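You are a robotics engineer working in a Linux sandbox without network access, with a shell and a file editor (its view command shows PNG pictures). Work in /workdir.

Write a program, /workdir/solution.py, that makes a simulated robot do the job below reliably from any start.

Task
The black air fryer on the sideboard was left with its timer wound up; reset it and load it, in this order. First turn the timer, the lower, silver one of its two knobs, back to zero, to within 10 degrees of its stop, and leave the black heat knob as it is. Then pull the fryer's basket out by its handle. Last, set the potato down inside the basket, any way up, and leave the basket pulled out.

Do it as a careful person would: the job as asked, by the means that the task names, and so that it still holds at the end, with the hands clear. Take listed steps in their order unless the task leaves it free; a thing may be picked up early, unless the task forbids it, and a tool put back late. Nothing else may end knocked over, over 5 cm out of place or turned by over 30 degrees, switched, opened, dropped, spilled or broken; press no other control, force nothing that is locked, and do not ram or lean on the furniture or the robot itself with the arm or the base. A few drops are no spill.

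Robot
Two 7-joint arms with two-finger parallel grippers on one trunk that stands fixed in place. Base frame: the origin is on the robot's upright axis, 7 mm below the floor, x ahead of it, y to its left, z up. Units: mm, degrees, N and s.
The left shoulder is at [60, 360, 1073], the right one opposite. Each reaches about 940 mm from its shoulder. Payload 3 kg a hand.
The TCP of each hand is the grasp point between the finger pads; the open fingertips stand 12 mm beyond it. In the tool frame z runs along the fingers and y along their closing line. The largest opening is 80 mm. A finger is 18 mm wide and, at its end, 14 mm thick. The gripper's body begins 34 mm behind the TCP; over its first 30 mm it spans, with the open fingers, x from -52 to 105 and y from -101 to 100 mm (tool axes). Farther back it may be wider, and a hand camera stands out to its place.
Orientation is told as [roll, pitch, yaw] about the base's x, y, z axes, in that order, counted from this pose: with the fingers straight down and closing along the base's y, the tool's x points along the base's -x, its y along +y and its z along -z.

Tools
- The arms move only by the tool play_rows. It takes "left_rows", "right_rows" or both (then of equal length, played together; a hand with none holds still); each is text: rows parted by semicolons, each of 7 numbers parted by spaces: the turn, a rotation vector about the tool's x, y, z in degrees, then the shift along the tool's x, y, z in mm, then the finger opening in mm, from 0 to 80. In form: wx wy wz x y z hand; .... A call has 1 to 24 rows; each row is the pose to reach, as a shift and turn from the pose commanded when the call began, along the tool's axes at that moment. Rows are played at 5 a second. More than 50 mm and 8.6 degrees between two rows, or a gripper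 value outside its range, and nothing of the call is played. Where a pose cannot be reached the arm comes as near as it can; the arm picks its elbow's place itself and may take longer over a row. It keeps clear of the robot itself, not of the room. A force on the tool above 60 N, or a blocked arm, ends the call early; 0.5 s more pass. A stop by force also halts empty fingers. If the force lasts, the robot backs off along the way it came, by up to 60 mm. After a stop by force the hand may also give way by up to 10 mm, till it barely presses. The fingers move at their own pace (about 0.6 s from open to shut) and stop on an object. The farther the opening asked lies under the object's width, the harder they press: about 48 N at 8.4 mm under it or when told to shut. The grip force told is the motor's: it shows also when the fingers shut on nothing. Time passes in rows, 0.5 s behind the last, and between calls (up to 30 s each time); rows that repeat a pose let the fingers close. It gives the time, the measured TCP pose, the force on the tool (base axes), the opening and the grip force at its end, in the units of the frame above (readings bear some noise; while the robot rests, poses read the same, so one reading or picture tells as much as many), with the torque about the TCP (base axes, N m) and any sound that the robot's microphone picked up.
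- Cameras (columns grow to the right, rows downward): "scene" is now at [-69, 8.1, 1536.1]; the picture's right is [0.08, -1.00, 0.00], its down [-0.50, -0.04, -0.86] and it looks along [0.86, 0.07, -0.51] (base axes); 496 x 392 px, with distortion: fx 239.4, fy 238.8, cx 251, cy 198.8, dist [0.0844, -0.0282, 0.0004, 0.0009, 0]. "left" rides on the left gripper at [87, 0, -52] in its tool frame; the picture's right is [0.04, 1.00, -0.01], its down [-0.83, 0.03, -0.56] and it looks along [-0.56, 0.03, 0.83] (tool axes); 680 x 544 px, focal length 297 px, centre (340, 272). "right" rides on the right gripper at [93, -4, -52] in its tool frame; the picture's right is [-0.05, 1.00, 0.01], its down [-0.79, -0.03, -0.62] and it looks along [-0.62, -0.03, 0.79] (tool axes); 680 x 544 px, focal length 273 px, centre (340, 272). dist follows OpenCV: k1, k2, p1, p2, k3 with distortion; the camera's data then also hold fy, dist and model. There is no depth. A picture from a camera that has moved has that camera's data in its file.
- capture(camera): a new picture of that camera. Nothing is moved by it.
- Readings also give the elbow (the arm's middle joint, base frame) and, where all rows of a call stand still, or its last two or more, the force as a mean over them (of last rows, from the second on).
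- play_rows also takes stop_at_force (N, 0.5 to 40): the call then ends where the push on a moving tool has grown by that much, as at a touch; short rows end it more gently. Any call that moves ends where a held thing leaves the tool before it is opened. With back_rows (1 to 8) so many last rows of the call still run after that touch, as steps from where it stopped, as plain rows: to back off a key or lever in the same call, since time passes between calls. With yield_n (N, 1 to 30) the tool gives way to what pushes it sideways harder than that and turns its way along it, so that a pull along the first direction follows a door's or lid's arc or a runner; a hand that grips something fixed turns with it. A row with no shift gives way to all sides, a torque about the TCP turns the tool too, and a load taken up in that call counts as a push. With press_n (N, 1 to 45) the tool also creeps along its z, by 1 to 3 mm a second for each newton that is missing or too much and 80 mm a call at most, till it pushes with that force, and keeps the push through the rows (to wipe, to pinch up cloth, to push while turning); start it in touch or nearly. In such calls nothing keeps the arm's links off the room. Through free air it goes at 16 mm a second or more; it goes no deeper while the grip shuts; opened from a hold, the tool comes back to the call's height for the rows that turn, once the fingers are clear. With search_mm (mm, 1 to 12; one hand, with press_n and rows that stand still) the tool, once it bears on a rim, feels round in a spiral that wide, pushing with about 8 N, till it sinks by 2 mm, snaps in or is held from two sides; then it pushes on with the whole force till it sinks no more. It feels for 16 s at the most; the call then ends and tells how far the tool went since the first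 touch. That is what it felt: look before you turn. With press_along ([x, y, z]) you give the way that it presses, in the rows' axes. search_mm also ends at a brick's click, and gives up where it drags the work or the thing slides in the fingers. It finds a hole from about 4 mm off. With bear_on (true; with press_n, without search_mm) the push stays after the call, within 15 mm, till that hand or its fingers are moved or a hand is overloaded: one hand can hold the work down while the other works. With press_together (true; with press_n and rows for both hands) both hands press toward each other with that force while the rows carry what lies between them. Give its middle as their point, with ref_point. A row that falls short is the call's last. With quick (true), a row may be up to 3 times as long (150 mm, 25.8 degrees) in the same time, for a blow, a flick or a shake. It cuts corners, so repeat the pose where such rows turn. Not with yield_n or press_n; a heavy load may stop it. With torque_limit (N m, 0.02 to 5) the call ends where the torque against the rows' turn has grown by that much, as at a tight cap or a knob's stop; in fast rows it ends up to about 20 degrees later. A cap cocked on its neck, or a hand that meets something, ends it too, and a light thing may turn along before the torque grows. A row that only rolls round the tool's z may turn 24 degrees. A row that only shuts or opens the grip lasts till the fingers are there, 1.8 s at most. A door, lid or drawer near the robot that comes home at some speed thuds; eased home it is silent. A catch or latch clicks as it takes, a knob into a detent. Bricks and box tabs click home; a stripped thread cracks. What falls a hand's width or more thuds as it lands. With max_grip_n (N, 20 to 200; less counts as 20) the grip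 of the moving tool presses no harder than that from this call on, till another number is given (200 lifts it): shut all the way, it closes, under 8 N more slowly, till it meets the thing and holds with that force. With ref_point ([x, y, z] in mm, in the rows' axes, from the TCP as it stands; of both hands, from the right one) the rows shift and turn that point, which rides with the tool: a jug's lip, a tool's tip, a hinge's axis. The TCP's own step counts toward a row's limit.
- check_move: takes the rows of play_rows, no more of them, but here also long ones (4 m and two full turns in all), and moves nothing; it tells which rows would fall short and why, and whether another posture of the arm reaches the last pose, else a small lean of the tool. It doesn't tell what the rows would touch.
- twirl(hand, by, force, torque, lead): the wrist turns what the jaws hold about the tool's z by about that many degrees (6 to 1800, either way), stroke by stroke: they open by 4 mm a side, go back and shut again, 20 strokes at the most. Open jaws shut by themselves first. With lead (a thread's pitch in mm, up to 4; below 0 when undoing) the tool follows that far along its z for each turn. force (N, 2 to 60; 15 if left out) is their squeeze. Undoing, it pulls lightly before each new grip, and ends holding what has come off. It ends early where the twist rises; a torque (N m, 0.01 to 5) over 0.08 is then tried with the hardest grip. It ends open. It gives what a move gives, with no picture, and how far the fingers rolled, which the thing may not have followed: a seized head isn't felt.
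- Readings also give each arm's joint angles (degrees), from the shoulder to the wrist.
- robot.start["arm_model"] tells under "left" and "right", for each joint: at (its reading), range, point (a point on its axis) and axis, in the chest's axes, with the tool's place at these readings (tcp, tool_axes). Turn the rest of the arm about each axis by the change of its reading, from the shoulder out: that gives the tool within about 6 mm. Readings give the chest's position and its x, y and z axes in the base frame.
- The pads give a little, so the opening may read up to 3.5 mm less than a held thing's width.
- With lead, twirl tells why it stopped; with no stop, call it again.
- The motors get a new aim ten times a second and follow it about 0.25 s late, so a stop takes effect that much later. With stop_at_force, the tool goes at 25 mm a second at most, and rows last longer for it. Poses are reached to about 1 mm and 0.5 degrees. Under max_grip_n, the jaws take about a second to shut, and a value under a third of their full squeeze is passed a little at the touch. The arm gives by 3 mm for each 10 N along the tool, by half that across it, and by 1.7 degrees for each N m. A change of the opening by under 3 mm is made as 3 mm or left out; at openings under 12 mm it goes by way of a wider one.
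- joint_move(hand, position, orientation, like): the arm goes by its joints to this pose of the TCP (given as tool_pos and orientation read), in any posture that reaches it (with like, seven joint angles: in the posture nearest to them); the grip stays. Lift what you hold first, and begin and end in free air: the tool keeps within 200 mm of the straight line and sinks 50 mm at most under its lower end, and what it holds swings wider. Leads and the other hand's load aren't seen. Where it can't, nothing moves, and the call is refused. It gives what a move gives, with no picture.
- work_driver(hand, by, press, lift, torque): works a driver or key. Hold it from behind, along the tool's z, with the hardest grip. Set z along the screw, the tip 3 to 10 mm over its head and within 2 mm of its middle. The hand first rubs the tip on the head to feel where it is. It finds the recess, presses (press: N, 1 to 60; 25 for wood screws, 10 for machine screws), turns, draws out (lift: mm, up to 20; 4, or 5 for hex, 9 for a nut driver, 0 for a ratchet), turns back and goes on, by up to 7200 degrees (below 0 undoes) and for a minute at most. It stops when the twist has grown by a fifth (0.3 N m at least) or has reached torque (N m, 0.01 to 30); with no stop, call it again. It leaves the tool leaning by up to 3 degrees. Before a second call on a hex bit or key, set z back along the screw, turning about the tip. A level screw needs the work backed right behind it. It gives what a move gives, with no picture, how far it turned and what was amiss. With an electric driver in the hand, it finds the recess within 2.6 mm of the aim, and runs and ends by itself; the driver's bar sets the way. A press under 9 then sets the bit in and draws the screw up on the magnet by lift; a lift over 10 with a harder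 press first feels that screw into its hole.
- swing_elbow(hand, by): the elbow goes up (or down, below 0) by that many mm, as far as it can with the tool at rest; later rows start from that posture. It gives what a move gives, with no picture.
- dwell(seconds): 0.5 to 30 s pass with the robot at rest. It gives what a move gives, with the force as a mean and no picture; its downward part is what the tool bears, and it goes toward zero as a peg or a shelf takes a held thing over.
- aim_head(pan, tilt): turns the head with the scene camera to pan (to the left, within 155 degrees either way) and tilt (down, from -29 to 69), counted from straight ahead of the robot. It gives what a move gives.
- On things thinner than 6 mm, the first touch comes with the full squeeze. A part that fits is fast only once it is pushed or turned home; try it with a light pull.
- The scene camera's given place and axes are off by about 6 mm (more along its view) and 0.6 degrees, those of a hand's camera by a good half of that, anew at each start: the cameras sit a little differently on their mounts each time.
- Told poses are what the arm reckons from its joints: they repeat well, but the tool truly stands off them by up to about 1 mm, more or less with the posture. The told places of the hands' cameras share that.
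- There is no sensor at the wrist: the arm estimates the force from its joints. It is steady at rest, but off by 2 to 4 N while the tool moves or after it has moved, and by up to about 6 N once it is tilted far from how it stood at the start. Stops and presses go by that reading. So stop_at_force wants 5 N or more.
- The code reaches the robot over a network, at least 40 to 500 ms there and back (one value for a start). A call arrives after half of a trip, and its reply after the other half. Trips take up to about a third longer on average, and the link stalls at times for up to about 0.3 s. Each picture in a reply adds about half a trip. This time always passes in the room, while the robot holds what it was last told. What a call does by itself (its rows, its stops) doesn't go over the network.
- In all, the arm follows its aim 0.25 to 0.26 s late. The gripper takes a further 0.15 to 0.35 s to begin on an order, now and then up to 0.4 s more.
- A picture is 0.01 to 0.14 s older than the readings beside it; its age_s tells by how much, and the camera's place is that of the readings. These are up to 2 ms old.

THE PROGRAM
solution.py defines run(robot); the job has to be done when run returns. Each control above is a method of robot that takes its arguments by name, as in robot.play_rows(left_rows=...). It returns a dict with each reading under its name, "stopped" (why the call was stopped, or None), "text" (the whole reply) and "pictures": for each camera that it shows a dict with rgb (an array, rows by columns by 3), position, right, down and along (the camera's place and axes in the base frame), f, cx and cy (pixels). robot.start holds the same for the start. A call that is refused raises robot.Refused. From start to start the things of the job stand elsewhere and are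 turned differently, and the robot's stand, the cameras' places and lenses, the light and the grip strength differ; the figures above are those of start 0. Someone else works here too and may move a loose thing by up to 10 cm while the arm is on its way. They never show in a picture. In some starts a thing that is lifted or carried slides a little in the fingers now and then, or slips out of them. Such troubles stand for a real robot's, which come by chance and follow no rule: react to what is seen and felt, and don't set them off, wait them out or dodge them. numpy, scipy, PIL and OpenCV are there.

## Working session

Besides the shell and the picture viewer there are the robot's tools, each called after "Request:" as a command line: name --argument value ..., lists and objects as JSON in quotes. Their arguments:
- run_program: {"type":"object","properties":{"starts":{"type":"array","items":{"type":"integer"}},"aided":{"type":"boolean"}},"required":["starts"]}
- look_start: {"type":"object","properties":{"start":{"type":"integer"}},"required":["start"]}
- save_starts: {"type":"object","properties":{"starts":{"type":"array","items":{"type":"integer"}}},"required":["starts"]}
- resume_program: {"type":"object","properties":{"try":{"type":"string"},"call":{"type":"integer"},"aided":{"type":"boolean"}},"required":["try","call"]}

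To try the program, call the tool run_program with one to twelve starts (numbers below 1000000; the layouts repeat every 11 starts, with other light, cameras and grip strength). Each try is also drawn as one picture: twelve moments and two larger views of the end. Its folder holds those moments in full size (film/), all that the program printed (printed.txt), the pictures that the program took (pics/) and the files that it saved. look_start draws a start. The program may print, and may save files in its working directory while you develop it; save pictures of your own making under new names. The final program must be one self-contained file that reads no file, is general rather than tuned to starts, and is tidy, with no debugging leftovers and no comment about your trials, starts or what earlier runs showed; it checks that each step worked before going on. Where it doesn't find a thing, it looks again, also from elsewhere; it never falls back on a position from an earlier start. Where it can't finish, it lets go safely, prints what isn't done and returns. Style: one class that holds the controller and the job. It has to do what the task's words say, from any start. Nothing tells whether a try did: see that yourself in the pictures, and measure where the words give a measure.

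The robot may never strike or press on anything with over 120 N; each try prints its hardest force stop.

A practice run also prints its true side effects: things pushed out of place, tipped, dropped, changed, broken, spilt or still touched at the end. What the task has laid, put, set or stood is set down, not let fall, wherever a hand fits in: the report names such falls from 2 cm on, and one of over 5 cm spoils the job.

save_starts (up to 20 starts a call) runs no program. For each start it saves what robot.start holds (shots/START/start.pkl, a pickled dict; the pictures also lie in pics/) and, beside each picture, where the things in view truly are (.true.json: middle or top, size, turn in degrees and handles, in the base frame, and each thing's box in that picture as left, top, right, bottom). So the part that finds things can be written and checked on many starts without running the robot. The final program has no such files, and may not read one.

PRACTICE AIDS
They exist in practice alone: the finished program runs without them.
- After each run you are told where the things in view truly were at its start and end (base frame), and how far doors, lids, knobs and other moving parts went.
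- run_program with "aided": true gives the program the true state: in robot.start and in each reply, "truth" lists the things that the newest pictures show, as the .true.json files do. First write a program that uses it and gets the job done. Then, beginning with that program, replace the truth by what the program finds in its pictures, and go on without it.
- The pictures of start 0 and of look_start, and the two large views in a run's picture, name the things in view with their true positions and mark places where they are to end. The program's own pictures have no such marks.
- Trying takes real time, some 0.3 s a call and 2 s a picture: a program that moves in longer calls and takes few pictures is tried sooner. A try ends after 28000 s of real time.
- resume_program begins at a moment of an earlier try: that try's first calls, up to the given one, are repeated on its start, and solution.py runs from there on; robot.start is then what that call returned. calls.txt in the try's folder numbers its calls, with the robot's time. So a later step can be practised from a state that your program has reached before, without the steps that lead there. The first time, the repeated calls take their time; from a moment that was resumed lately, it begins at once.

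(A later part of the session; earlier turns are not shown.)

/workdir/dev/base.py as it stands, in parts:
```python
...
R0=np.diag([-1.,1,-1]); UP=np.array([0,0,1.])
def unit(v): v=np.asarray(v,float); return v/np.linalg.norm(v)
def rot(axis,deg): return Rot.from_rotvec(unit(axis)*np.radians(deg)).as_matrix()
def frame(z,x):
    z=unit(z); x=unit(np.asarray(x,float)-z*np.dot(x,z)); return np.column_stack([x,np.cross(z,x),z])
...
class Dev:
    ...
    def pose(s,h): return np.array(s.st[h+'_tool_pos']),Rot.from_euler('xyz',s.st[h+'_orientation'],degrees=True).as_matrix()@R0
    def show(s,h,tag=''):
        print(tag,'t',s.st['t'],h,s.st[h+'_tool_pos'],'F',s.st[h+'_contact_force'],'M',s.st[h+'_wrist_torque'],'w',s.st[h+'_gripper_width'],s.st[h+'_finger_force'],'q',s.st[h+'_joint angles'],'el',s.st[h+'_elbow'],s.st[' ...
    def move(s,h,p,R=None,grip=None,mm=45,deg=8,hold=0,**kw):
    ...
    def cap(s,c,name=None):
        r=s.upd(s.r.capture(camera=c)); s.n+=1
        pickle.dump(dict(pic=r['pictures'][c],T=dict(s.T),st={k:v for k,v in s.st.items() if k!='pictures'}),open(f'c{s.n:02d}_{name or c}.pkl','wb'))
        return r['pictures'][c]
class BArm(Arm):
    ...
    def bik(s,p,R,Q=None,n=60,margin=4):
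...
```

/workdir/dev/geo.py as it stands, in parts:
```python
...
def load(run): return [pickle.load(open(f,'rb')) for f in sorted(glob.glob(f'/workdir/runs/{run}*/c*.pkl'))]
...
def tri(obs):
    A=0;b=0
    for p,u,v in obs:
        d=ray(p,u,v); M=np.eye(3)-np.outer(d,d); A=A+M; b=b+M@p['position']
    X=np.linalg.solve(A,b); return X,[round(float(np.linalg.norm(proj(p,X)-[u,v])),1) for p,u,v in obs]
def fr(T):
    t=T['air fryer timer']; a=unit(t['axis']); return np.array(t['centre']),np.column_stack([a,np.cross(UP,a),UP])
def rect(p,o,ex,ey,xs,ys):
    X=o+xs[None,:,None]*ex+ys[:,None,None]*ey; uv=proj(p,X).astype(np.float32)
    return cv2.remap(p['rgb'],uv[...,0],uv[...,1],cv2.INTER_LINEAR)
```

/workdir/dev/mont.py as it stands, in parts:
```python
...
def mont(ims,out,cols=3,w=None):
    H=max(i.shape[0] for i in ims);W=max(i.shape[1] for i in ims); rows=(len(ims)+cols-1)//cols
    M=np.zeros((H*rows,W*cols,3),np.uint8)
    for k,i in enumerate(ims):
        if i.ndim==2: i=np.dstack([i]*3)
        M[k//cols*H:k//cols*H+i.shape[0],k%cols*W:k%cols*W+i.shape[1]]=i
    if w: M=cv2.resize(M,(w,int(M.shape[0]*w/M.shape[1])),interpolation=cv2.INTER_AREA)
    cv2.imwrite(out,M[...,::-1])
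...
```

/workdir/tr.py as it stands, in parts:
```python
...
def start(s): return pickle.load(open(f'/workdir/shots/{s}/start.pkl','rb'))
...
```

View /workdir/m.png

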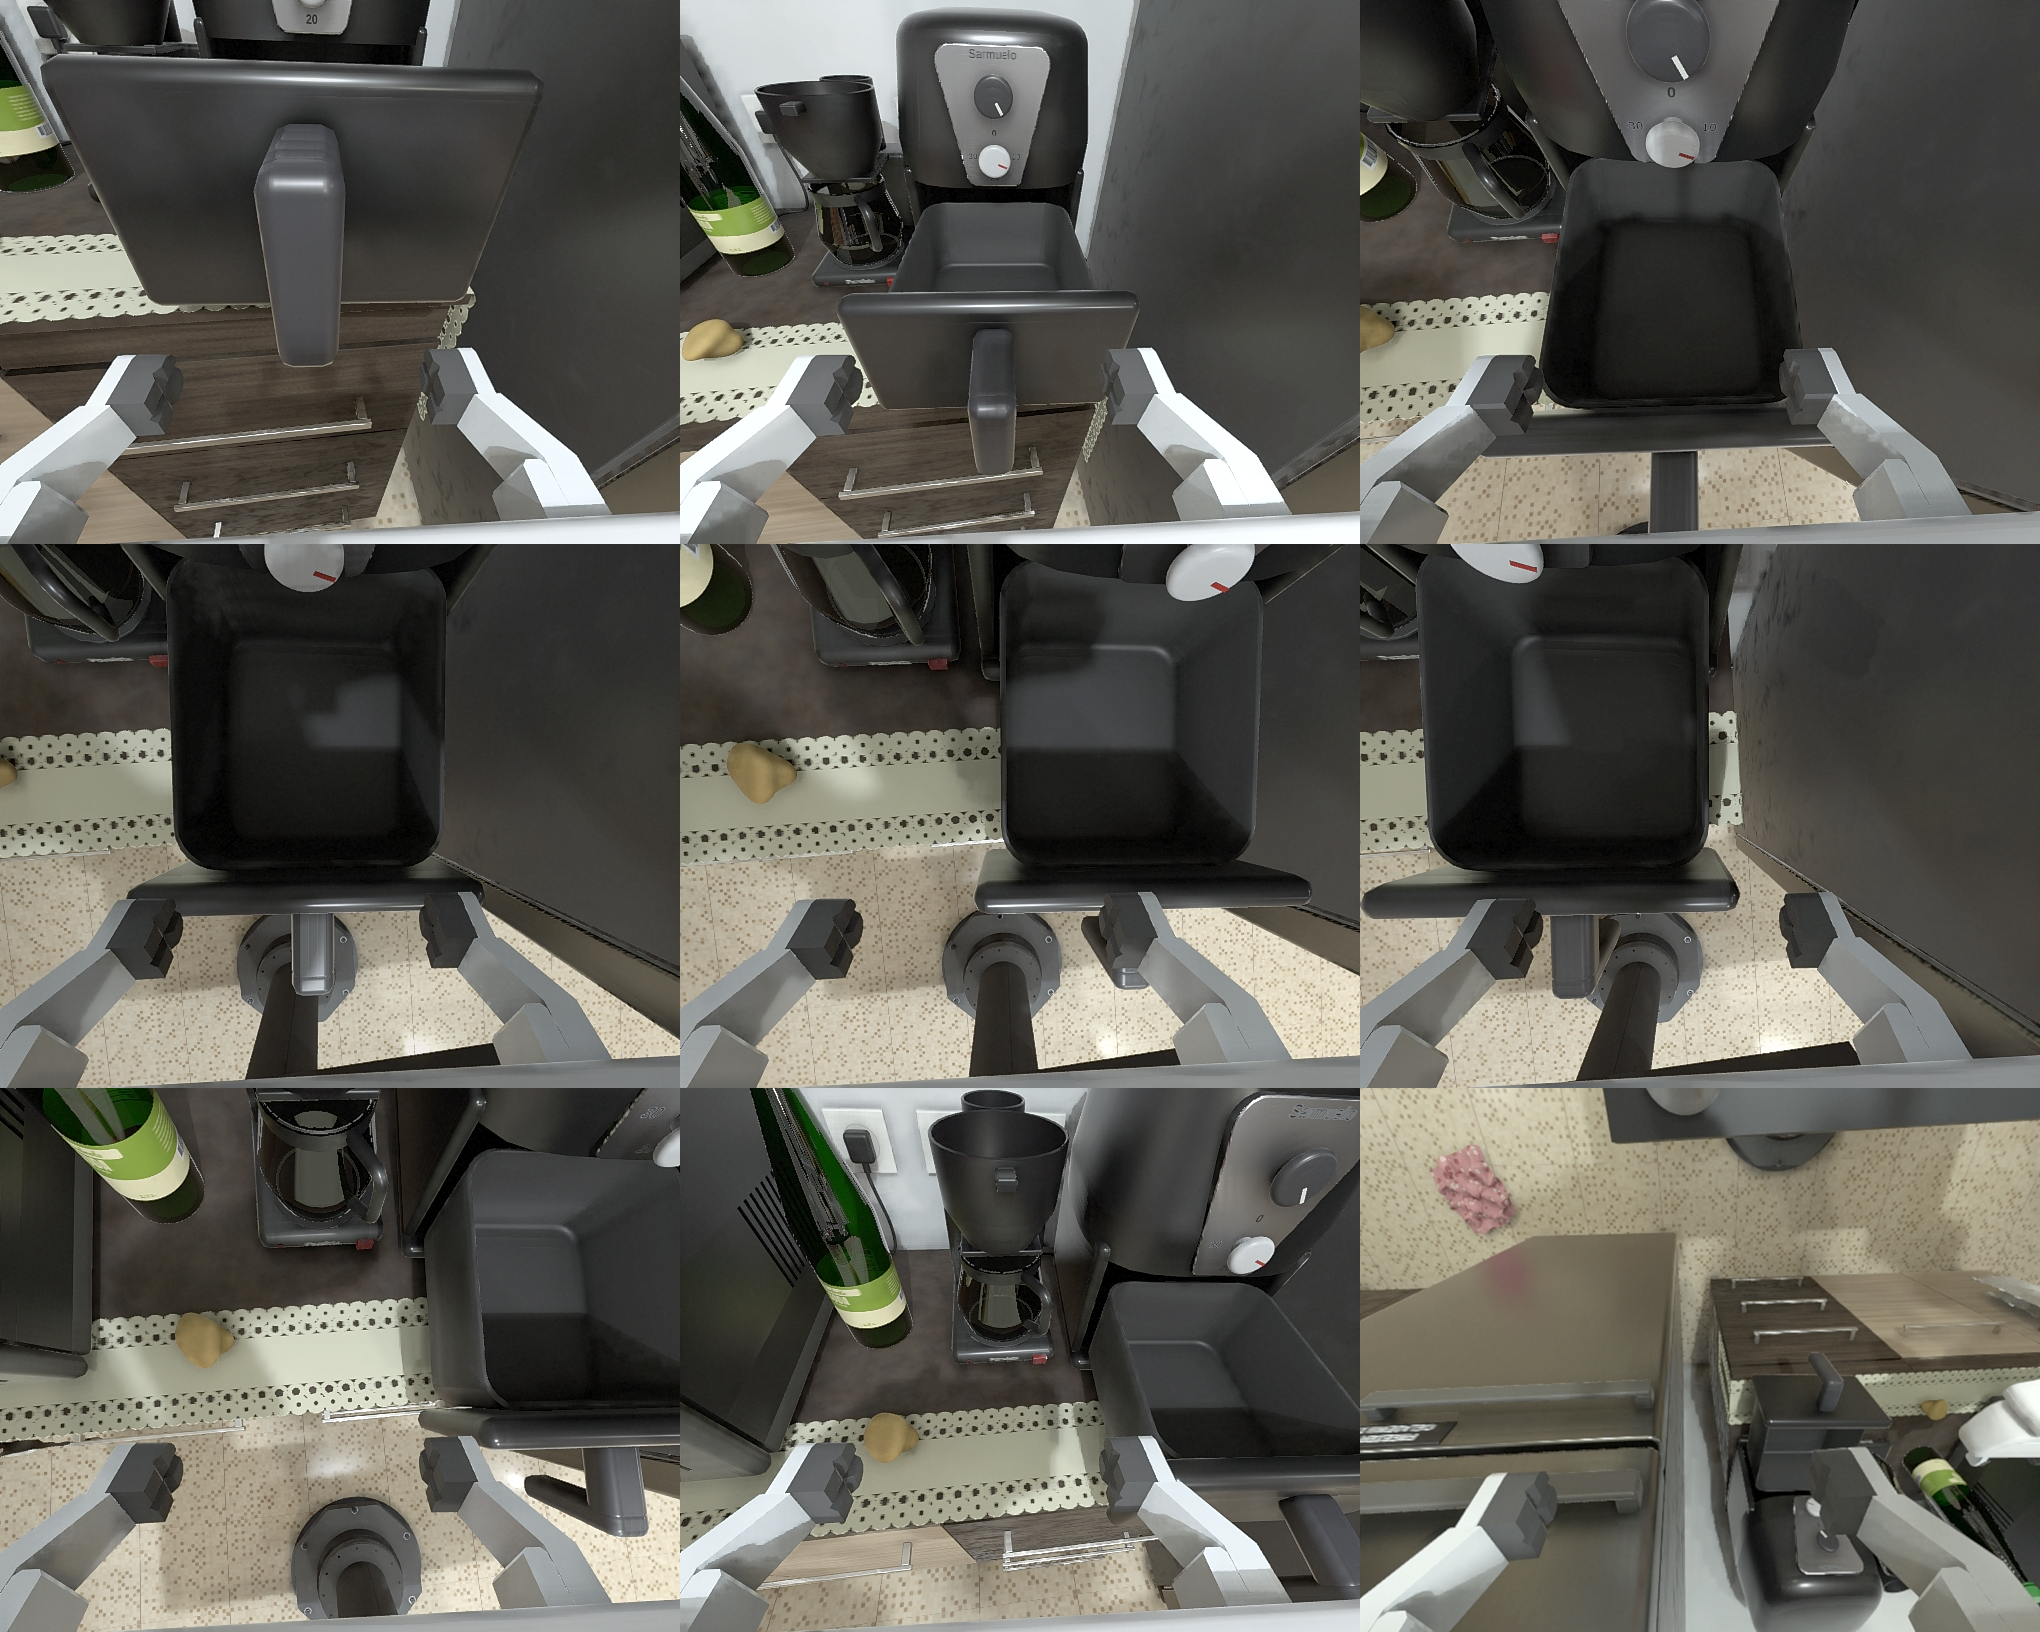

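```bash
cd /workdir; cat > dev/t2.py <<'E'
from geo import *
C=load('005'); P=[C[k-1]['pic'] for k in (7,8,9,10,11,12,13,14,16)]; T=C[-1]['T']
for k in ('air fryer','lace runner','coffee maker'): print(T.get(k))
o,F=fr(T); a=unit([199,-20.5,0]); F=np.column_stack([a,np.cross(UP,a),UP])
def t(name,*pts):
    obs=[]
    for (x,y) in pts:
        k=int(y//544*3+x//680); obs.append((P[k],x%680,y%544))
    X,e=tri(obs); print(name,(X-o)@F,e)
t('red',(1002.5,166),(1686,156),(324,577),(1220,588),(1524,568),(1260,1262))
t('switch',(891,281),(1550,238),(158,661),(937,664),(364,1244),(1039,1359))
print('switch true',(T['coffee maker switch']['centre']-o)@F)
print((np.array(T['lace runner']['own_corners'])-o)@F)
for k,v in T.items():
    if 'centre' in v: print(k,(v['centre']-o)@F,v.get('size'))
def grid(im,xs,ys,step=20):
    im=im.copy()
    for i,x in enumerate(xs):
        if abs(x/step-round(x/step))<1e-6: im[::4,i]=(255,255,0); cv2.putText(im,str(int(x)),(i-12,10),0,.33,(0,255,255))
    for i,x in enumerate(ys):
        if abs(x/step-round(x/step))<1e-6: im[i,::4]=(255,255,0); cv2.putText(im,str(int(x)),(0,i),0,.33,(0,255,255))
    return im
xs=np.arange(130,-130,-.5);ys=np.arange(80,-200,-.5)
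ims=[grid(gam(rect(P[k],o+UP*d,F[:,1],F[:,0],xs,ys),.45),xs,ys) for d in(-45,-68,-181) for k in(2,3,4,5)]
mont(ims,'/workdir/m.png',4)
E
python3 dev/t2.py
```

```text
{'name': 'air fryer', 'top': [709.0, -162.0, 888.0], 'size': [160.0, 180.0], 'yaw': -96.0}
{'name': 'lace runner', 'centre': [688.0, 208.0, 833.0], 'corners': [[737.0, -304.0, 831.0], [776.0, 913.0, 855.0], [646.0, 917.0, 855.0], [607.0, -300.0, 831.0]], 'top_z': 855.0, 'own_corners': [[646.0, 917.0, 855.0], [607.0, -299.0, 612.0], [737.0, -304.0, 612.0], [776.0, 913.0, 855.0]], 'lies_open': 0.92}
{'name': 'coffee maker', 'centre': [923.0, 35.0, 937.0], 'size': [150.0, 210.0, 165.0], 'yaw': -92.0, 'tilt': 0, 'foot_top_z': [855.0, 1020.0]}
red [-7.4 -8.6 -2.6] [0.9, 0.7, 2.1, 2.1, 1.7, 1.9]
switch [  36.9  163.4 -196.5] [2.8, 0.8, 1.9, 1.4, 1.1, 1.7]
switch true [  38.7  160.8 -201. ]
[[-222.5 1066.8 -214. ]
 [-136.7 -146.8 -457. ]
 [  -6.9 -138.4 -457. ]
 [ -92.8 1076.2 -214. ]]
air fryer timer [0. 0. 0.] None
air fryer basket [-128.7   -0.2 -125. ] None
potato [ -77.7  344.8 -196. ] [52.0, 72.0, 44.0]
air fryer heat dial [ 3.1 -0.7 60. ] None
microwave power dial [-141.4  552.4   43. ] None
flower magnet [-292.8 -397.1  507. ] [63.0, 65.0, 7.0]
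memo magnet [-278.8 -572.6  291. ] [70.0, 84.0, 3.0]
leaf magnet [-288.7 -467.   506. ] [50.0, 45.0, 8.0]
microwave timer [-141.4  552.4  -65. ] None
freezer door [-245.7 -572.2  346. ] None
parrot magnet [-284.5 -526.9  520. ] [25.0, 75.0, 8.0]
macaw magnet [-281.2 -578.9  525. ] [24.0, 74.0, 8.0]
coffee maker switch [  38.7  160.8 -201. ] None
filter basket [ 95.5 214.9   1. ] [128.0, 146.0, 100.0]
coffee carafe [  87.5  214.1 -124. ] [122.0, 149.0, 119.0]
coffee maker tank [212.3 222.9   1. ] [72.0, 72.0, 100.0]
coffee maker [ 143.4  217.8 -132. ] [150.0, 210.0, 165.0]
lace runner [-108.1  365.9 -236. ] None
cutlery drawer [  17.7   91.3 -421. ] None
soda bottle [109.8 398.3 -49. ] [88.0, 88.0, 331.0]
pizza magnet [-279.8 -562.6  358. ] [46.0, 24.0, 3.0]
soda bottle cap [109.8 398.3 112. ] [35.0, 35.0, 17.0]
```

View /workdir/m.png

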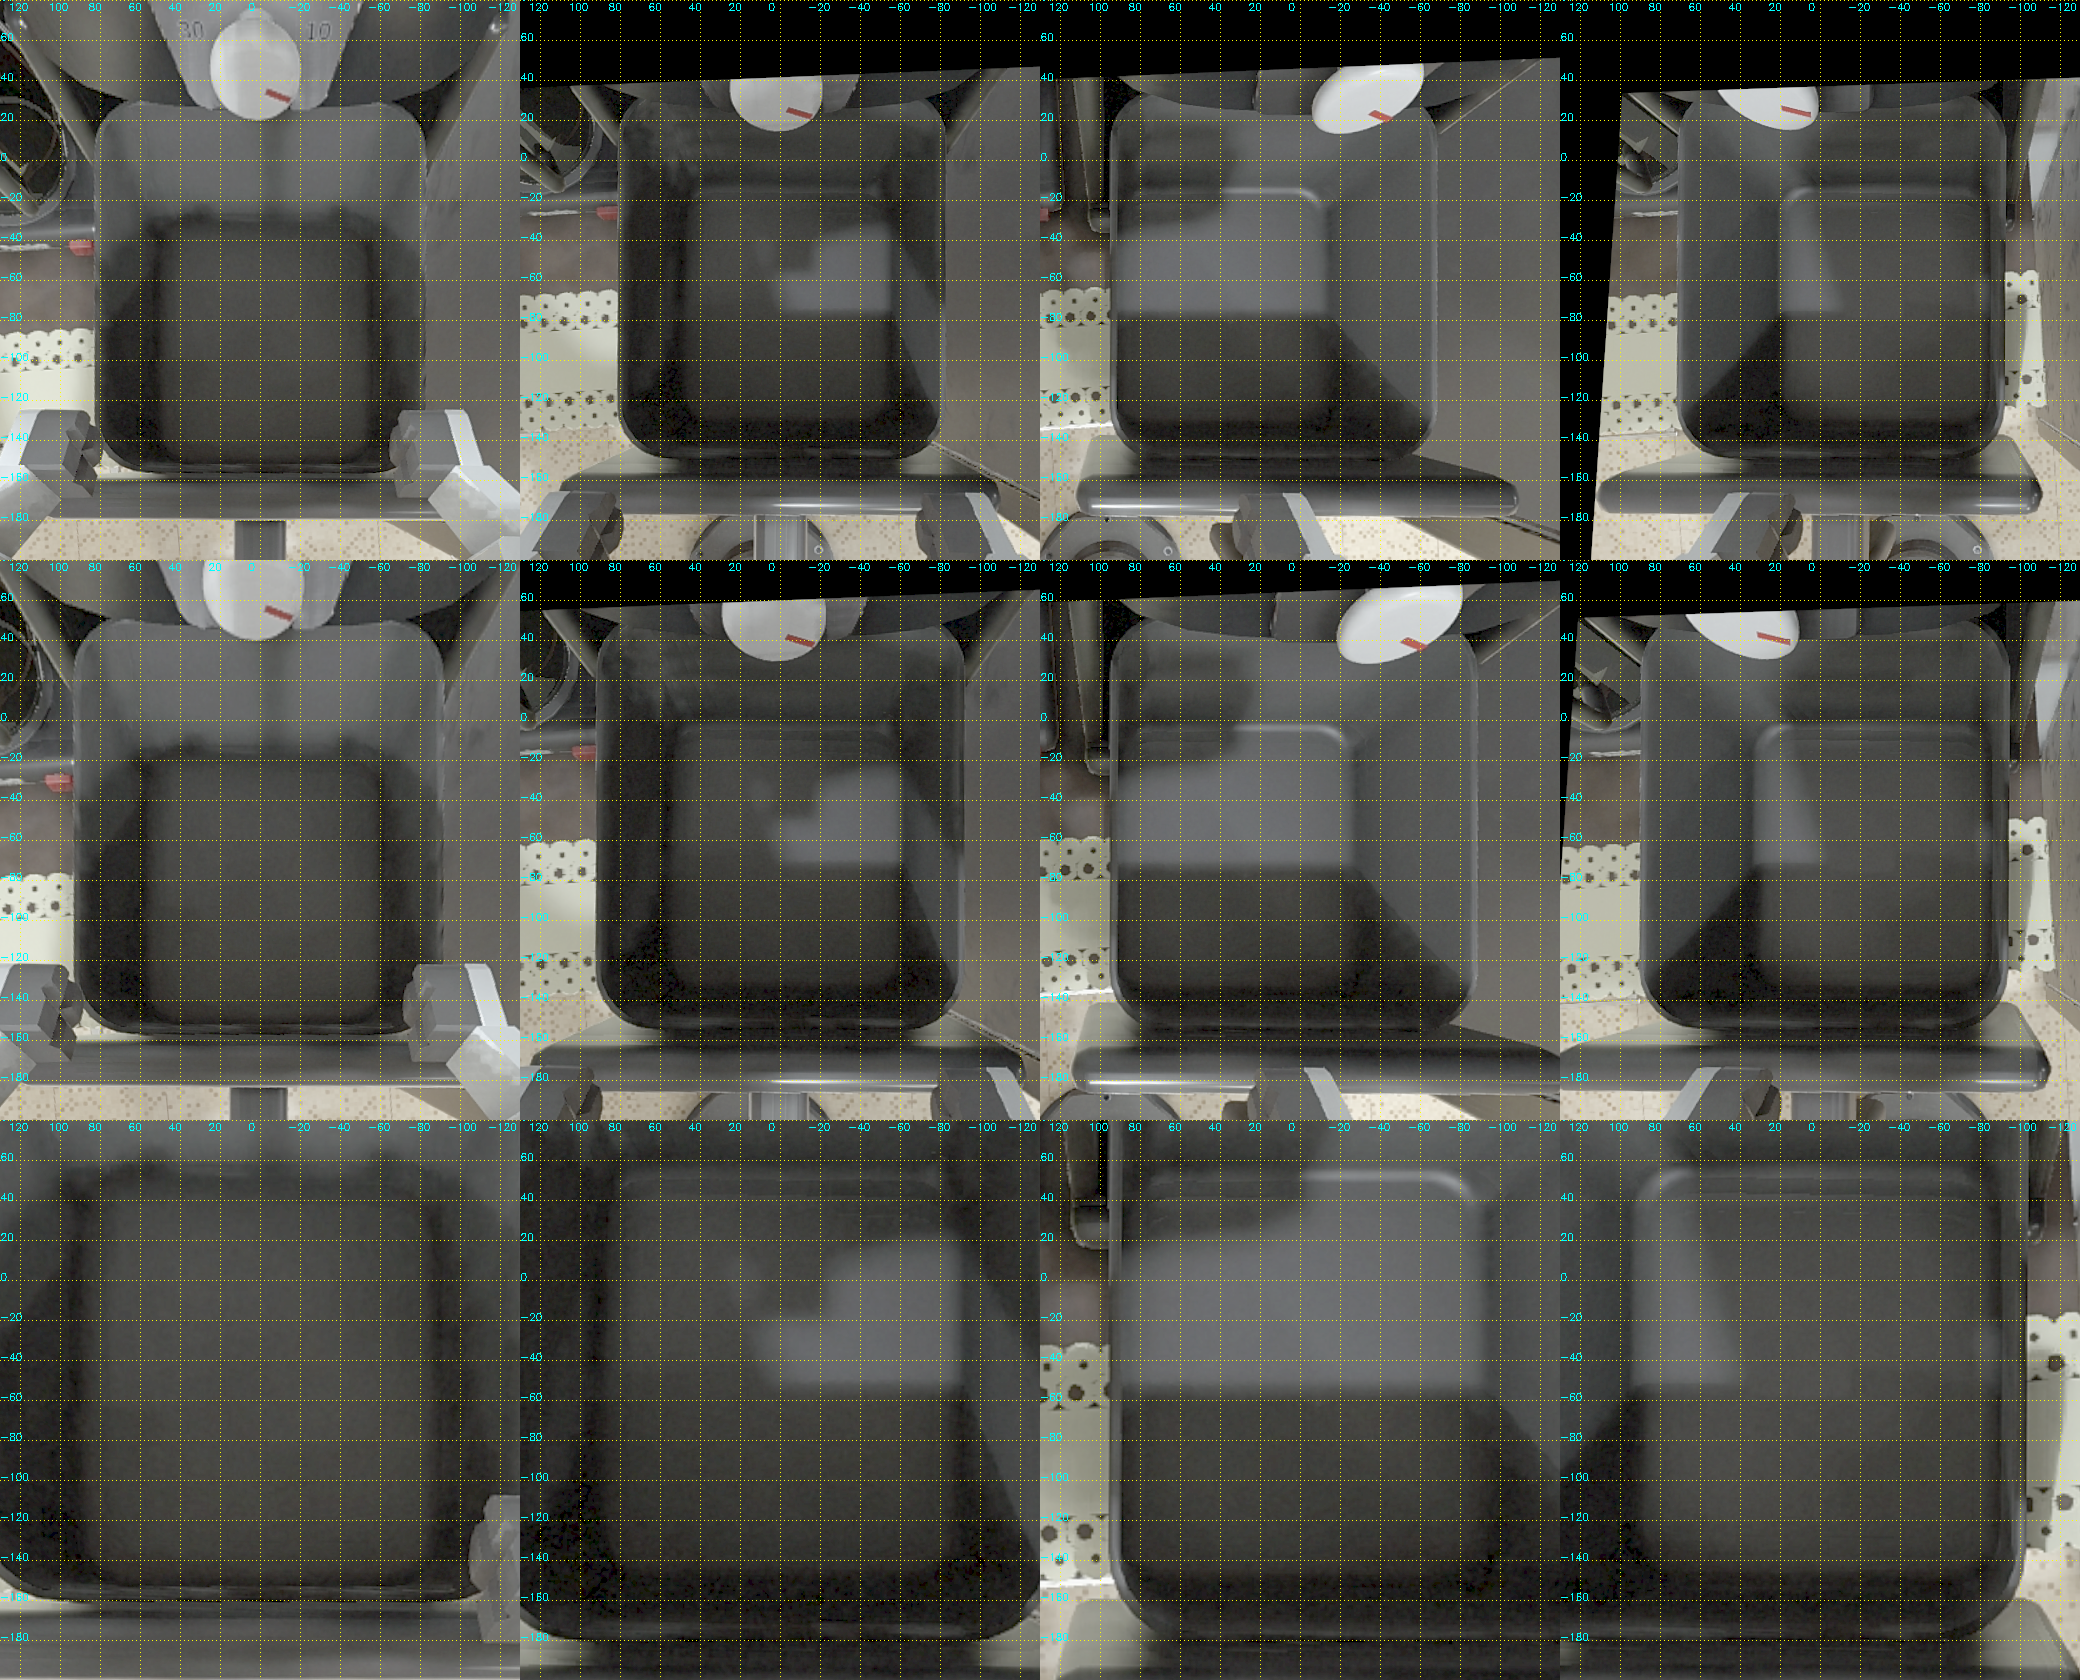

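```bash
cd /workdir; cat > dev/e4.py <<'E'
import warnings; warnings.simplefilter('ignore')
def run(robot):
    D=Dev(robot)
    p=D.pose('right')[0]
    D.move('right',np.array([330,p[1],1350.]))
    A={h:BArm(robot.start,h) for h in('left','right')}
    def jm(h,p,R):
        Q,ok=A[h].bik(p,R); Q=Q[ok]; q=Q[np.argmin(np.linalg.norm(Q-D.st[h+'_joint angles'],axis=1))]
        D.jm(h,p,R,q); D.show(h)
    pic=robot.start['pictures']['right']; p0=np.array(robot.start['right_tool_pos'])
    cp=R0.T@(pic['position']-p0); ca=R0.T@pic['along']; Rc=frame(ca,[1,0,0])
    L=np.array([400,170,1130.])
    D.move('left',L,R0)
    c=L+[0,-300,70]
    R=frame([0,1,0],UP)@Rc.T
    R=frame([0,1,0],-UP)@Rc.T
    jm('right',c-R@cp,R)
    for yaw in (0,45,90,135,180,-45,-90):
        if yaw==-45: D.move('left',L,rot(UP,-90)@R0); D.move('left',L,R0)
        D.move('left',L,rot(UP,-yaw)@R0); D.show('left'); D.cap('right')
    D.move('left',L,R0)
    jm('left',L+[0,-50,70],frame([0,-1,0],UP)); D.cap('right')
    D.move('left',L+[0,-50,70],frame([0,-1,0],UP),grip=55,hold=3); D.cap('right'); D.cap('left')
    D.move('left',L+[0,-50,70],frame([0,-1,0],UP),grip=0,hold=3); D.cap('right'); D.cap('left')
E
cat dev/base.py dev/e4.py > solution.py
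```

```text
(no output)
```

Request:
run_program --starts '[0]' --aided true

```text
start 0: the program ran to its end; ended at 43 s after 28 calls; force stops 0; side effects: none; picture: runs/006_start0/film.png
truly, at the start (base frame, mm): air fryer timer middle [866.0, -90.0, 1082.0], turned to 118.9 degrees (shut 0.0, open 270.0); air fryer basket middle [936.0, -102.0, 956.0], slid to 0.0 (shut 0.0, open 200.0); potato middle [821.0, 187.0, 885.0], turned -40.0 degrees; air fryer heat dial middle [869.0, -91.0, 1142.0], turned to 150.0 degrees (shut 0.0, open 180.0); toucan magnet middle [510.0, -439.0, 1512.0], turned -95.0 degrees; freezer door middle [529.0, -614.0, 1427.0], turned to 0.0 degrees (shut 0.0, open 100.0)
truly, at the end (base frame, mm): air fryer basket middle [936.0, -102.0, 956.0], slid to 0.0 (shut 0.0, open 200.0); potato middle [821.0, 187.0, 885.0], turned -40.0 degrees
truly, parts that move: air fryer timer turns from 0 (shut) to 270 (open) degrees: 118.9 at the start, 112.7 to 118.9 on the way, 112.7 at the end; air fryer basket slides from 0 (shut) to 200 (open) mm: 0 at the start, 0 to 0 on the way, 0 at the end; air fryer heat dial turns from 0 (shut) to 180 (open) degrees: 150 at the start, 150 to 150 on the way, 150 at the end; freezer door turns from 0 (shut) to 100 (open) degrees: 0 at the start, 0 to 0 on the way, 0 at the end
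 t 7.5 right [393.8, -31.8, 1240.4] F [1.8, 1.1, 1.3] M [-0.2, 0.05, 0.13] w 80.0 0.0 q [35.9, -31.3, -3.4, 137.1, 52.7, 56.5, -82.1] el [-13.1, -419.3, 1386.0] None
 t 8.5 left [399.6, 169.5, 1130.3] F [-1.0, 0.8, 1.4] M [-0.34, -0.14, 0.24] w 80.0 0.1 q [19.3, -30.7, 8.6, 139.7, 4.6, 70.7, 25.1] el [-30.0, 378.1, 1386.0] None
 t 10.9 left [400.2, 170.0, 1129.6] F [0.0, 0.8, 0.4] M [-0.08, -0.16, 0.16] w 80.0 0.0 q [27.8, -30.2, 1.2, 139.8, 0.7, 70.4, -16.8] el [-19.0, 400.0, 1387.9] None
 t 13.4 left [399.9, 169.9, 1130.7] F [-1.3, -1.3, 0.7] M [-0.13, -0.31, 0.0] w 80.0 0.1 q [36.1, -30.4, -5.9, 139.6, -3.2, 70.7, -57.7] el [-7.2, 419.0, 1387.0] None
 t 15.8 left [400.2, 169.7, 1129.5] F [-0.2, 0.3, 0.4] M [-0.25, 0.1, 0.2] w 80.0 0.1 q [46.1, -31.3, -14.4, 139.7, -8.0, 71.0, -98.8] el [9.0, 442.9, 1385.1] None
 t 18.3 left [400.5, 170.2, 1129.6] F [0.1, 0.2, 1.7] M [-0.09, -0.05, 0.09] w 80.0 0.0 q [54.7, -32.8, -21.6, 139.5, -12.3, 71.7, -139.6] el [22.8, 465.0, 1380.0] None
 t 27.2 left [399.8, 169.9, 1130.0] F [-0.9, 0.4, 1.4] M [-0.27, -0.24, -0.07] w 80.0 0.0 q [10.1, -31.7, 16.3, 139.7, 9.0, 71.1, 66.0] el [-40.8, 354.1, 1383.1] None
 t 29.7 left [399.9, 170.0, 1130.0] F [-1.3, 0.6, 0.3] M [-0.19, -0.31, -0.12] w 80.0 0.1 q [0.5, -33.5, 24.3, 139.4, 13.7, 72.1, 107.0] el [-51.8, 326.9, 1377.9] None
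 t 36.5 left [400.2, 120.1, 1200.2] F [1.5, 4.6, -1.1] M [-0.01, -0.45, -0.44] w 80.0 0.1 q [20.8, -33.3, -11.5, 154.9, 90.7, 77.2, 57.3] el [-33.1, 413.0, 1381.9] None
```

```bash
cd /workdir; cat >> dev/geo.py <<'E'
def grid(im,xs,ys,step=20):
    im=im.copy()
    for i,x in enumerate(xs):
        if abs(x/step-round(x/step))<1e-6: im[::4,i]=(255,0,0); cv2.putText(im,str(int(x)),(i-12,10),0,.33,(0,255,255))
    for i,x in enumerate(ys):
        if abs(x/step-round(x/step))<1e-6: im[i,::4]=(255,0,0); cv2.putText(im,str(int(x)),(0,i),0,.33,(0,255,255))
    return im
def tool(st,h): return np.array(st[h+'_tool_pos']),Rot.from_euler('xyz',st[h+'_orientation'],degrees=True).as_matrix()@R0
E
cat > dev/t2.py <<'E'
from geo import *
C=load('006'); ims=[]
xs=np.arange(-160,160,.5);ys=np.arange(-240,40,.5)
for k,ax in((0,0),(2,1),(4,0),(6,1)):
    p,R=tool(C[k]['st'],'left'); ims.append(grid(gam(rect(C[k]['pic'],p,R[:,ax],R[:,2],xs,ys),.8),xs,ys))
ys=np.arange(140,-140,-.5)
for k,z in((7,-34),(8,-100)):
    p,R=tool(C[k]['st'],'left'); ims.append(grid(gam(rect(C[k]['pic'],p+R[:,2]*z,R[:,1],R[:,0],xs,ys),.8),xs,ys))
mont(ims,'/workdir/m.png',3)
mont([gam(C[k]['pic']['rgb'][::-1,::-1],.8) for k in (0,1,2,3,5,6)],'/workdir/m2.png',3)
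E
python3 dev/t2.py
```

```text
(no output)
```

View /workdir/m.png

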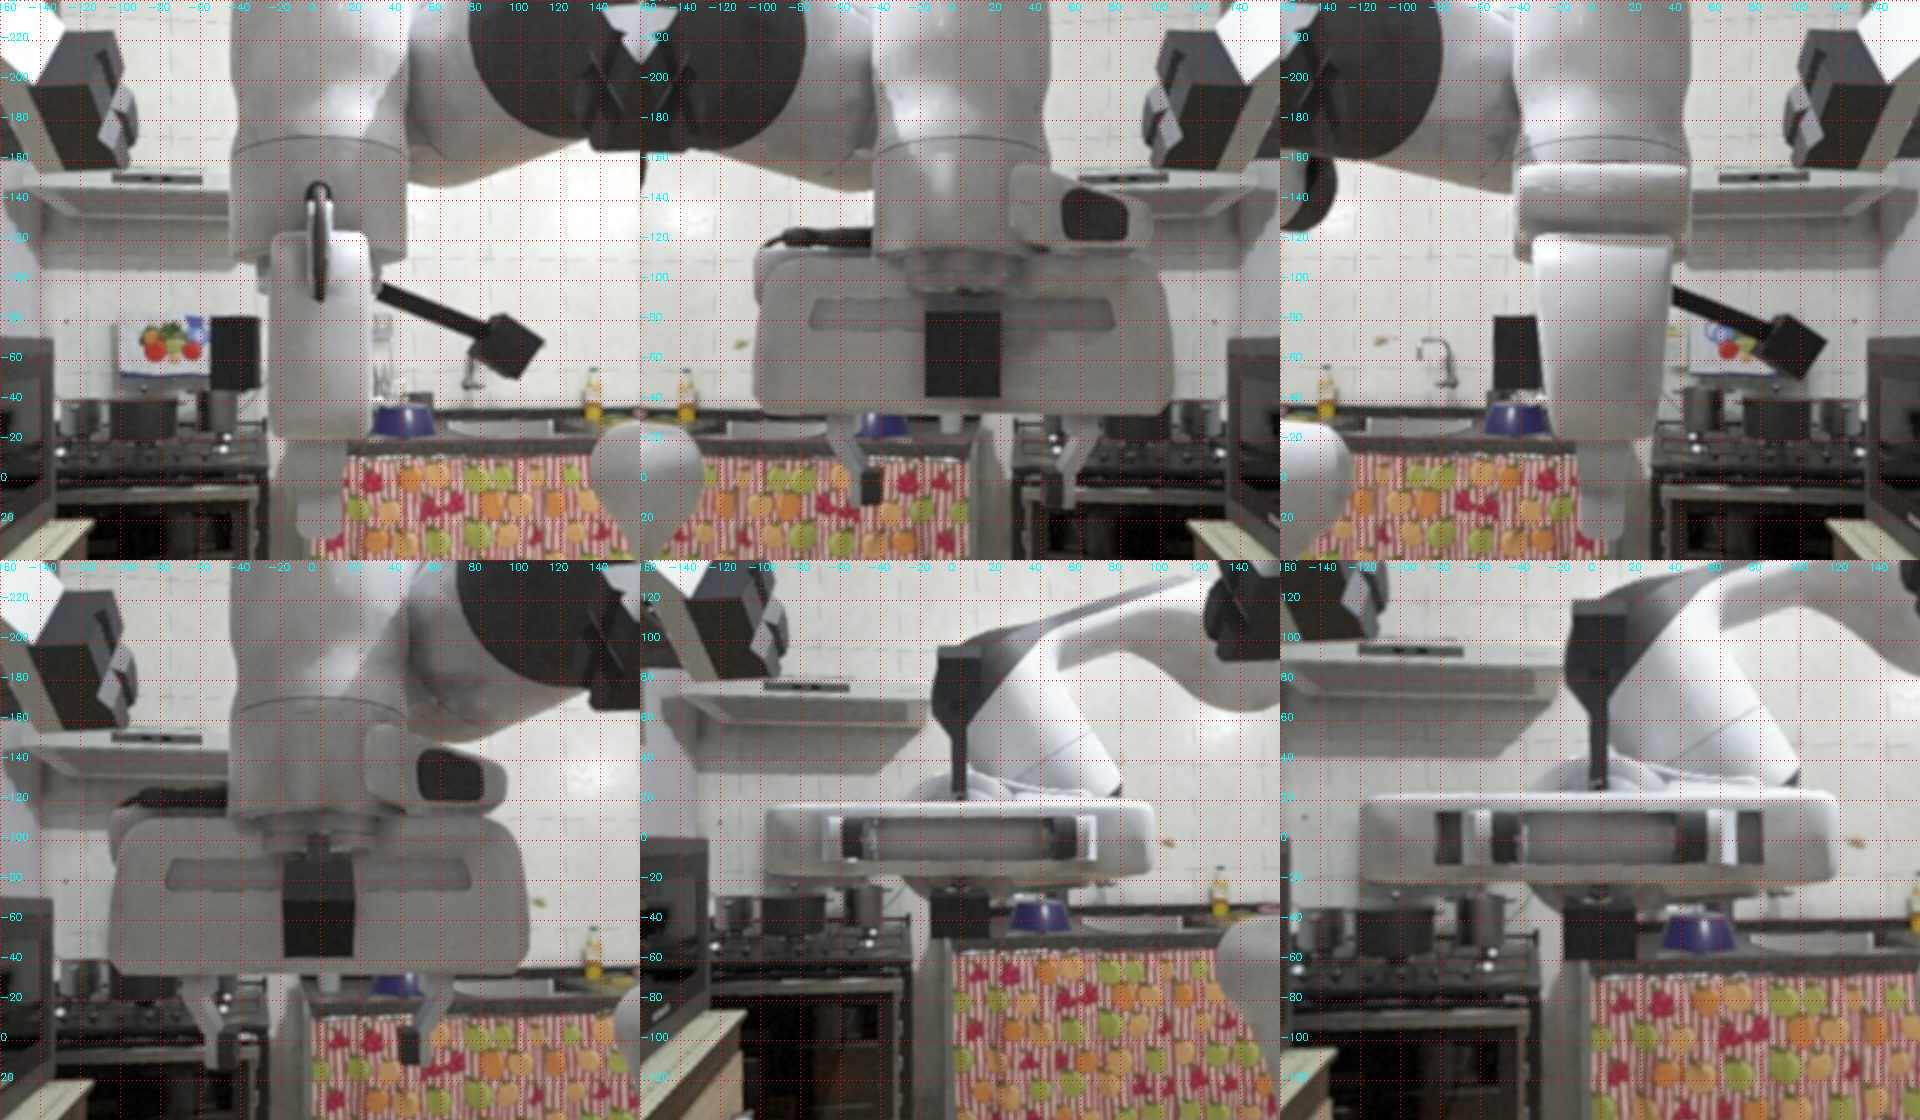

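```bash
cd /workdir; cat > dev/fit.py <<'E'
from geo import *; from tr import *
from scipy.optimize import minimize
def boxpts(lo,hi,step=14):
    g=[np.linspace(a,b,max(2,int(np.ceil((b-a)/step))+1)) for a,b in zip(lo,hi)]
    P=np.stack(np.meshgrid(*g,indexing='ij'),-1).reshape(-1,3)
    on=((P==lo)|(P==hi)).sum(1); return P[on>=2]
def ring(r,z,n=16): t=np.arange(n)*2*np.pi/n; return np.c_[r*np.cos(t),r*np.sin(t),np.full(n,z)]
def hand(cam=(87,0,-52),along=(-.56,0,.83),w=70):
    Rc=frame(along,[1,0,0])
    P=[boxpts([-18,-100,-70],[18,99,-34]),boxpts([-21,-97,-100],[21,94,-70]),boxpts([-12,-104,-126],[12,-40,-90]),boxpts([-52,-15,-82],[-30,15,-45]),
       boxpts([-12,-13,-26],[12,13,-2])@Rc.T+cam, ring(44,-110),ring(44,-160),ring(46,-210),ring(46,-260),
       boxpts([40,-32,-150],[88,32,-118])@rot(UP,45).T]
    for s in(1,-1): P+=[boxpts([-9,w/2,-6],[9,w/2+14,12])*[1,s,1],boxpts([-10,w/2+10,-34],[10,w/2+26,-24])*[1,s,1]]
    return np.vstack(P)
def sbox(P,lo,hi):
    q=np.maximum(np.array(lo)-P,P-np.array(hi)); return np.linalg.norm(np.maximum(q,0),axis=-1)+np.minimum(q.max(-1),0)
def rrect(P,lo,hi,r): return sbox(P[...,:2],np.array(lo)+r,np.array(hi)-r)-r
def ext(d,z,lo,hi):
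    q=np.stack([d,np.maximum(lo-z,z-hi)],-1); return np.linalg.norm(np.maximum(q,0),axis=-1)+np.minimum(q.max(-1),0)
def sdf(P,d=200):
    z=P[...,2]
    return np.min([ext(np.abs(rrect(P,[46.5-d,-91.5],[253.5-d,91.5],28))-1.5,z,-185,-73),sbox(P,[22-d,-110,-185],[42-d,110,-42]),
      ext(rrect(P,[21,-126],[300,126],75),z,-36,130),sbox(P,[12,-50,-30],[30,50,100]),sbox(P,[-9,-17,-17],[15,17,78]),sbox(P,[35,110,-215],[300,124,-20]),sbox(P,[35,-124,-215],[300,-110,-20])],0)
if __name__=='__main__':
    H=hand(); print(len(H))
    for z in(-153,-140):
      for cy in (-45,45,135,-135):
        for tilt in (-20,-10,0,10,20,25,30,35,40):
            def pose(x):
                u=rot(UP,cy+x[2])@[1,0,0]; R=frame(-UP,u); R=R@rot([0,1,0],tilt)@rot([1,0,0],x[3]); return np.array([x[0],x[1],z]),R
            def f(x): p,R=pose(x); return -sdf(H@R.T+p).min()
            b=min((minimize(f,x0,method='Nelder-Mead',options=dict(initial_simplex=np.vstack([x0,x0+8*np.eye(4)]),xatol=.3,fatol=.05)) for x0 in np.array([[-55+tilt*np.cos(np.radians(cy)),tilt*np.sin(np.radians(cy)),k,0] for k in(-5,5)])),key=lambda r:r.fun)
            print(z,cy,tilt,b.x,round(-b.fun,1))
E
python3 dev/fit.py; python3 - <<'E'
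import sys; sys.path[:0]=['/workdir/dev']
from geo import *; from tr import *
for s in range(20):
    d=start(s); o=[]
    for h in('left','right'):
        p,R=tool(d,h); c=d['pictures'][h]; o+=[(c['position']-p)@R,np.degrees(np.arcsin(c['along']@R)[:2])]
    print(*o)
E
```

```text
412
-153 -45 -20 [-80.5  25.1   5.3   8.9] -0.5
-153 -45 -10 [-71.8  18.7   0.6  12.9] 0.8
-153 -45 0 [-57.9   1.3   2.3   2.3] 4.1
-153 -45 10 [-47.5  -4.6  -0.4   3.8] 5.2
-153 -45 20 [-41.1 -16.6  -5.4   0.2] 6.0
-153 -45 25 [-32.5 -19.4  -6.8   2.3] 5.6
-153 -45 30 [-32.7 -21.5  -4.6  -0.2] 0.4
-153 -45 35 [-29.6 -16.3  -6.   -0.1] 0.7
-153 -45 40 [-24.1 -30.   -5.7  -2.3] 1.1
-153 45 -20 [-76.7 -30.4  33.9 -14.2] -8.3
-153 45 -10 [-106.7   29.9  -28.8   16.2] 3.0
-153 45 0 [-29.7  18.1   0.4 -42.7] -0.4
-153 45 10 [-53.7  18.4  -0.3  -2. ] -3.9
-153 45 20 [-48.8  33.4  -6.7  -3. ] -0.4
-153 45 25 [-36.7  26.2 -30.5  11.6] -0.7
-153 45 30 [-34.9  23.7 -16.5  10.5] -0.4
-153 45 35 [-30.9  21.7 -13.1  13.2] -0.2
-153 45 40 [-27.5  28.4  -5.3   8.6] -0.2
-153 135 -20 [-37.7 -18.6  -2.8   3.2] 3.1
-153 135 -10 [-43.7  -2.1  -0.2  -9.3] 4.1
-153 135 0 [-52.3   2.5   1.9  -3.1] 4.3
-153 135 10 [-58.1  10.   -5.6  -6.9] 4.3
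-153 135 20 [-63.1  25.3  -2.9 -10.5] 3.5
-153 135 25 [-68.1  28.3  -2.6 -20.4] 0.1
-153 135 30 [-71.2  34.5   6.4 -30.9] 0.3
-153 135 35 [-67.8  16.2  -1.5 -24.4] -0.3
-153 135 40 [-64.5  34.6  11.3 -40.2] 0.9
-153 -135 -20 [-38.1  17.6   2.4  -2.1] 3.3
-153 -135 -10 [-47.4   6.2  -1.    1.4] 3.5
-153 -135 0 [-57.1  -0.3  -3.4   0.3] 2.7
-153 -135 10 [-59.9   7.1 -12.5  11.6] -0.3
-153 -135 20 [-80.7   6.1  -9.2   5. ] -0.8
-153 -135 25 [-67.  -12.3  23.5  -1.5] -0.6
-153 -135 30 [-82.7 -13.4   1.2   6.2] -1.2
-153 -135 35 [-64.9 -12.9  13.8   4.8] 0.2
-153 -135 40 [-80.4 -30.5   1.5  10.6] -0.3
-140 -45 -20 [-89.1  21.7  17.3  13.2] -0.1
-140 -45 -10 [-68.9  10.4   2.2   6.1] 2.4
-140 -45 0 [-63.9  -0.5   2.3  -0.2] 4.6
-140 -45 10 [-50.5  -3.4  -0.9   4.8] 6.3
-140 -45 20 [-42.3 -12.9  -4.2   3.4] 5.6
-140 -45 25 [-38.3 -17.1  -4.7   1.8] 4.7
-140 -45 30 [-33.  -22.6  -6.6   1.9] 4.7
-140 -45 35 [-24.3 -21.5  -6.9   6.5] 3.2
-140 -45 40 [-27.3 -20.9  -4.1   0.1] 0.6
-140 45 -20 [-66.7  -7.2  10.3 -13.7] -4.6
-140 45 -10 [-65.5  -1.   13.   -6.4] -6.1
-140 45 0 [-49.5  27.7   2.3 -16.9] 0.0
-140 45 10 [-74.6  21.6  -0.9  10.2] -1.5
-140 45 20 [-43.2  15.1  -1.1   2. ] -6.2
-140 45 25 [-31.   21.4  -8.3   3.3] -7.2
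-140 45 30 [-58.5  23.5 -33.3  26.8] -0.4
-140 45 35 [-53.1  11.4 -13.1  27.3] -0.0
-140 45 40 [-32.8  21.5   5.8   7.8] -0.1
-140 135 -20 [-37.7 -17.3  -0.7   4.7] 3.3
-140 135 -10 [-46.3  -2.2   1.   -7.1] 3.7
-140 135 0 [-56.8  -0.7   1.9  -0.6] 3.1
-140 135 10 [-60.8   5.3   4.4  -9.4] -0.1
-140 135 20 [-67.8  19.4  -1.8  -7.2] 2.0
-140 135 25 [-63.9  25.1   5.9 -25.7] 0.3
-140 135 30 [-67.5  27.8   7.2 -24.9] 0.4
-140 135 35 [-63.7  28.4   8.3 -33. ] 0.3
-140 135 40 [-64.5  34.6  11.3 -40.2] 0.9
-140 -135 -20 [-40.5  17.2   0.7  -4.2] 3.6
-140 -135 -10 [-49.9   7.6   1.2   3.1] 3.3
-140 -135 0 [-57.2  -0.7  -3.2   0.3] 2.7
-140 -135 10 [-60.4 -15.2  -3.5  18.9] 0.2
-140 -135 20 [-84.5  -4.8  -4.9   9.4] -1.9
-140 -135 25 [-84.  -13.6  -2.1   8.3] -5.1
-140 -135 30 [-81.  -13.6  -8.4  17.1] -4.8
-140 -135 35 [-88.7 -11.8   2.6   4.1] -5.1
-140 -135 40 [-90.8 -20.7  -2.    8.8] -4.5
[ 88.3   1.  -51.2] [-34.    1.6] [ 92.5  -3.7 -52.4] [-38.2  -1.9]
[ 87.7   2.1 -49.6] [-36.3   0.6] [ 89.1   0.6 -51.5] [-33.1   3.5]
[ 89.6  -2.7 -48.1] [-32.7   2.6] [ 92.8   0.5 -51.8] [-32.2   1.7]
[ 90.9  -1.4 -51.1] [-34.5  -2.1] [ 85.1   1.7 -51.6] [-35.8  -1.3]
[ 95.5   2.8 -52.1] [-30.5  -2. ] [ 92.6  -5.2 -52. ] [-31.5   0.7]
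[ 90.2  -1.4 -48.8] [-34.   -1.9] [ 86.3  -1.7 -51.1] [-33.2  -1.6]
[ 93.8   2.4 -46.8] [-37.6  -3.5] [ 93.5  -5.6 -50. ] [-35.6  -1.4]
[ 90.6   5.6 -47. ] [-33.3  -3.9] [ 90.3  -3.6 -51.8] [-32.3   0.9]
[ 89.7   3.4 -46.6] [-37.6  -1.6] [ 92.3  -4.  -48.3] [-33.5  -1.9]
[ 86.5  -2.4 -50.8] [-31.5  -0.8] [ 89.   -1.3 -48.4] [-33.7   1.4]
[ 87.3   6.3 -49.7] [-38.2   3.2] [ 83.5   5.2 -48. ] [-32.4   1. ]
[ 86.2   2.4 -47.8] [-29.4   0.3] [ 93.4   0.  -51.7] [-29.6   1.8]
[ 88.4   3.7 -49.1] [-31.7  -1.5] [ 85.4  -4.4 -47.7] [-30.3  -3.3]
[ 96.4  -2.8 -52.2] [-34.4  -2.5] [ 91.9  -4.2 -51. ] [-36.    1.5]
[ 92.6  -0.4 -51.6] [-30.9  -0.3] [ 92.4  -0.2 -48.5] [-33.   -1.4]
[ 86.3   6.6 -47. ] [-36.3   1.2] [ 89.3  -1.7 -50.5] [-37.4  -1.1]
[ 88.3   3.3 -49. ] [-37.    2.4] [ 87.6  -5.6 -47.1] [-32.6   1.5]
[ 95.1   6.1 -49.9] [-29.1   2.6] [ 90.9  -4.6 -47.5] [-34.1   3. ]
[ 88.8  -0.2 -48.2] [-33.6  -0.5] [ 91.5   3.1 -47.6] [-29.5  -1.1]
[ 93.    0.1 -47.3] [-33.7  -1.1] [ 85.4  -3.6 -49.3] [-36.6   0.7]
```

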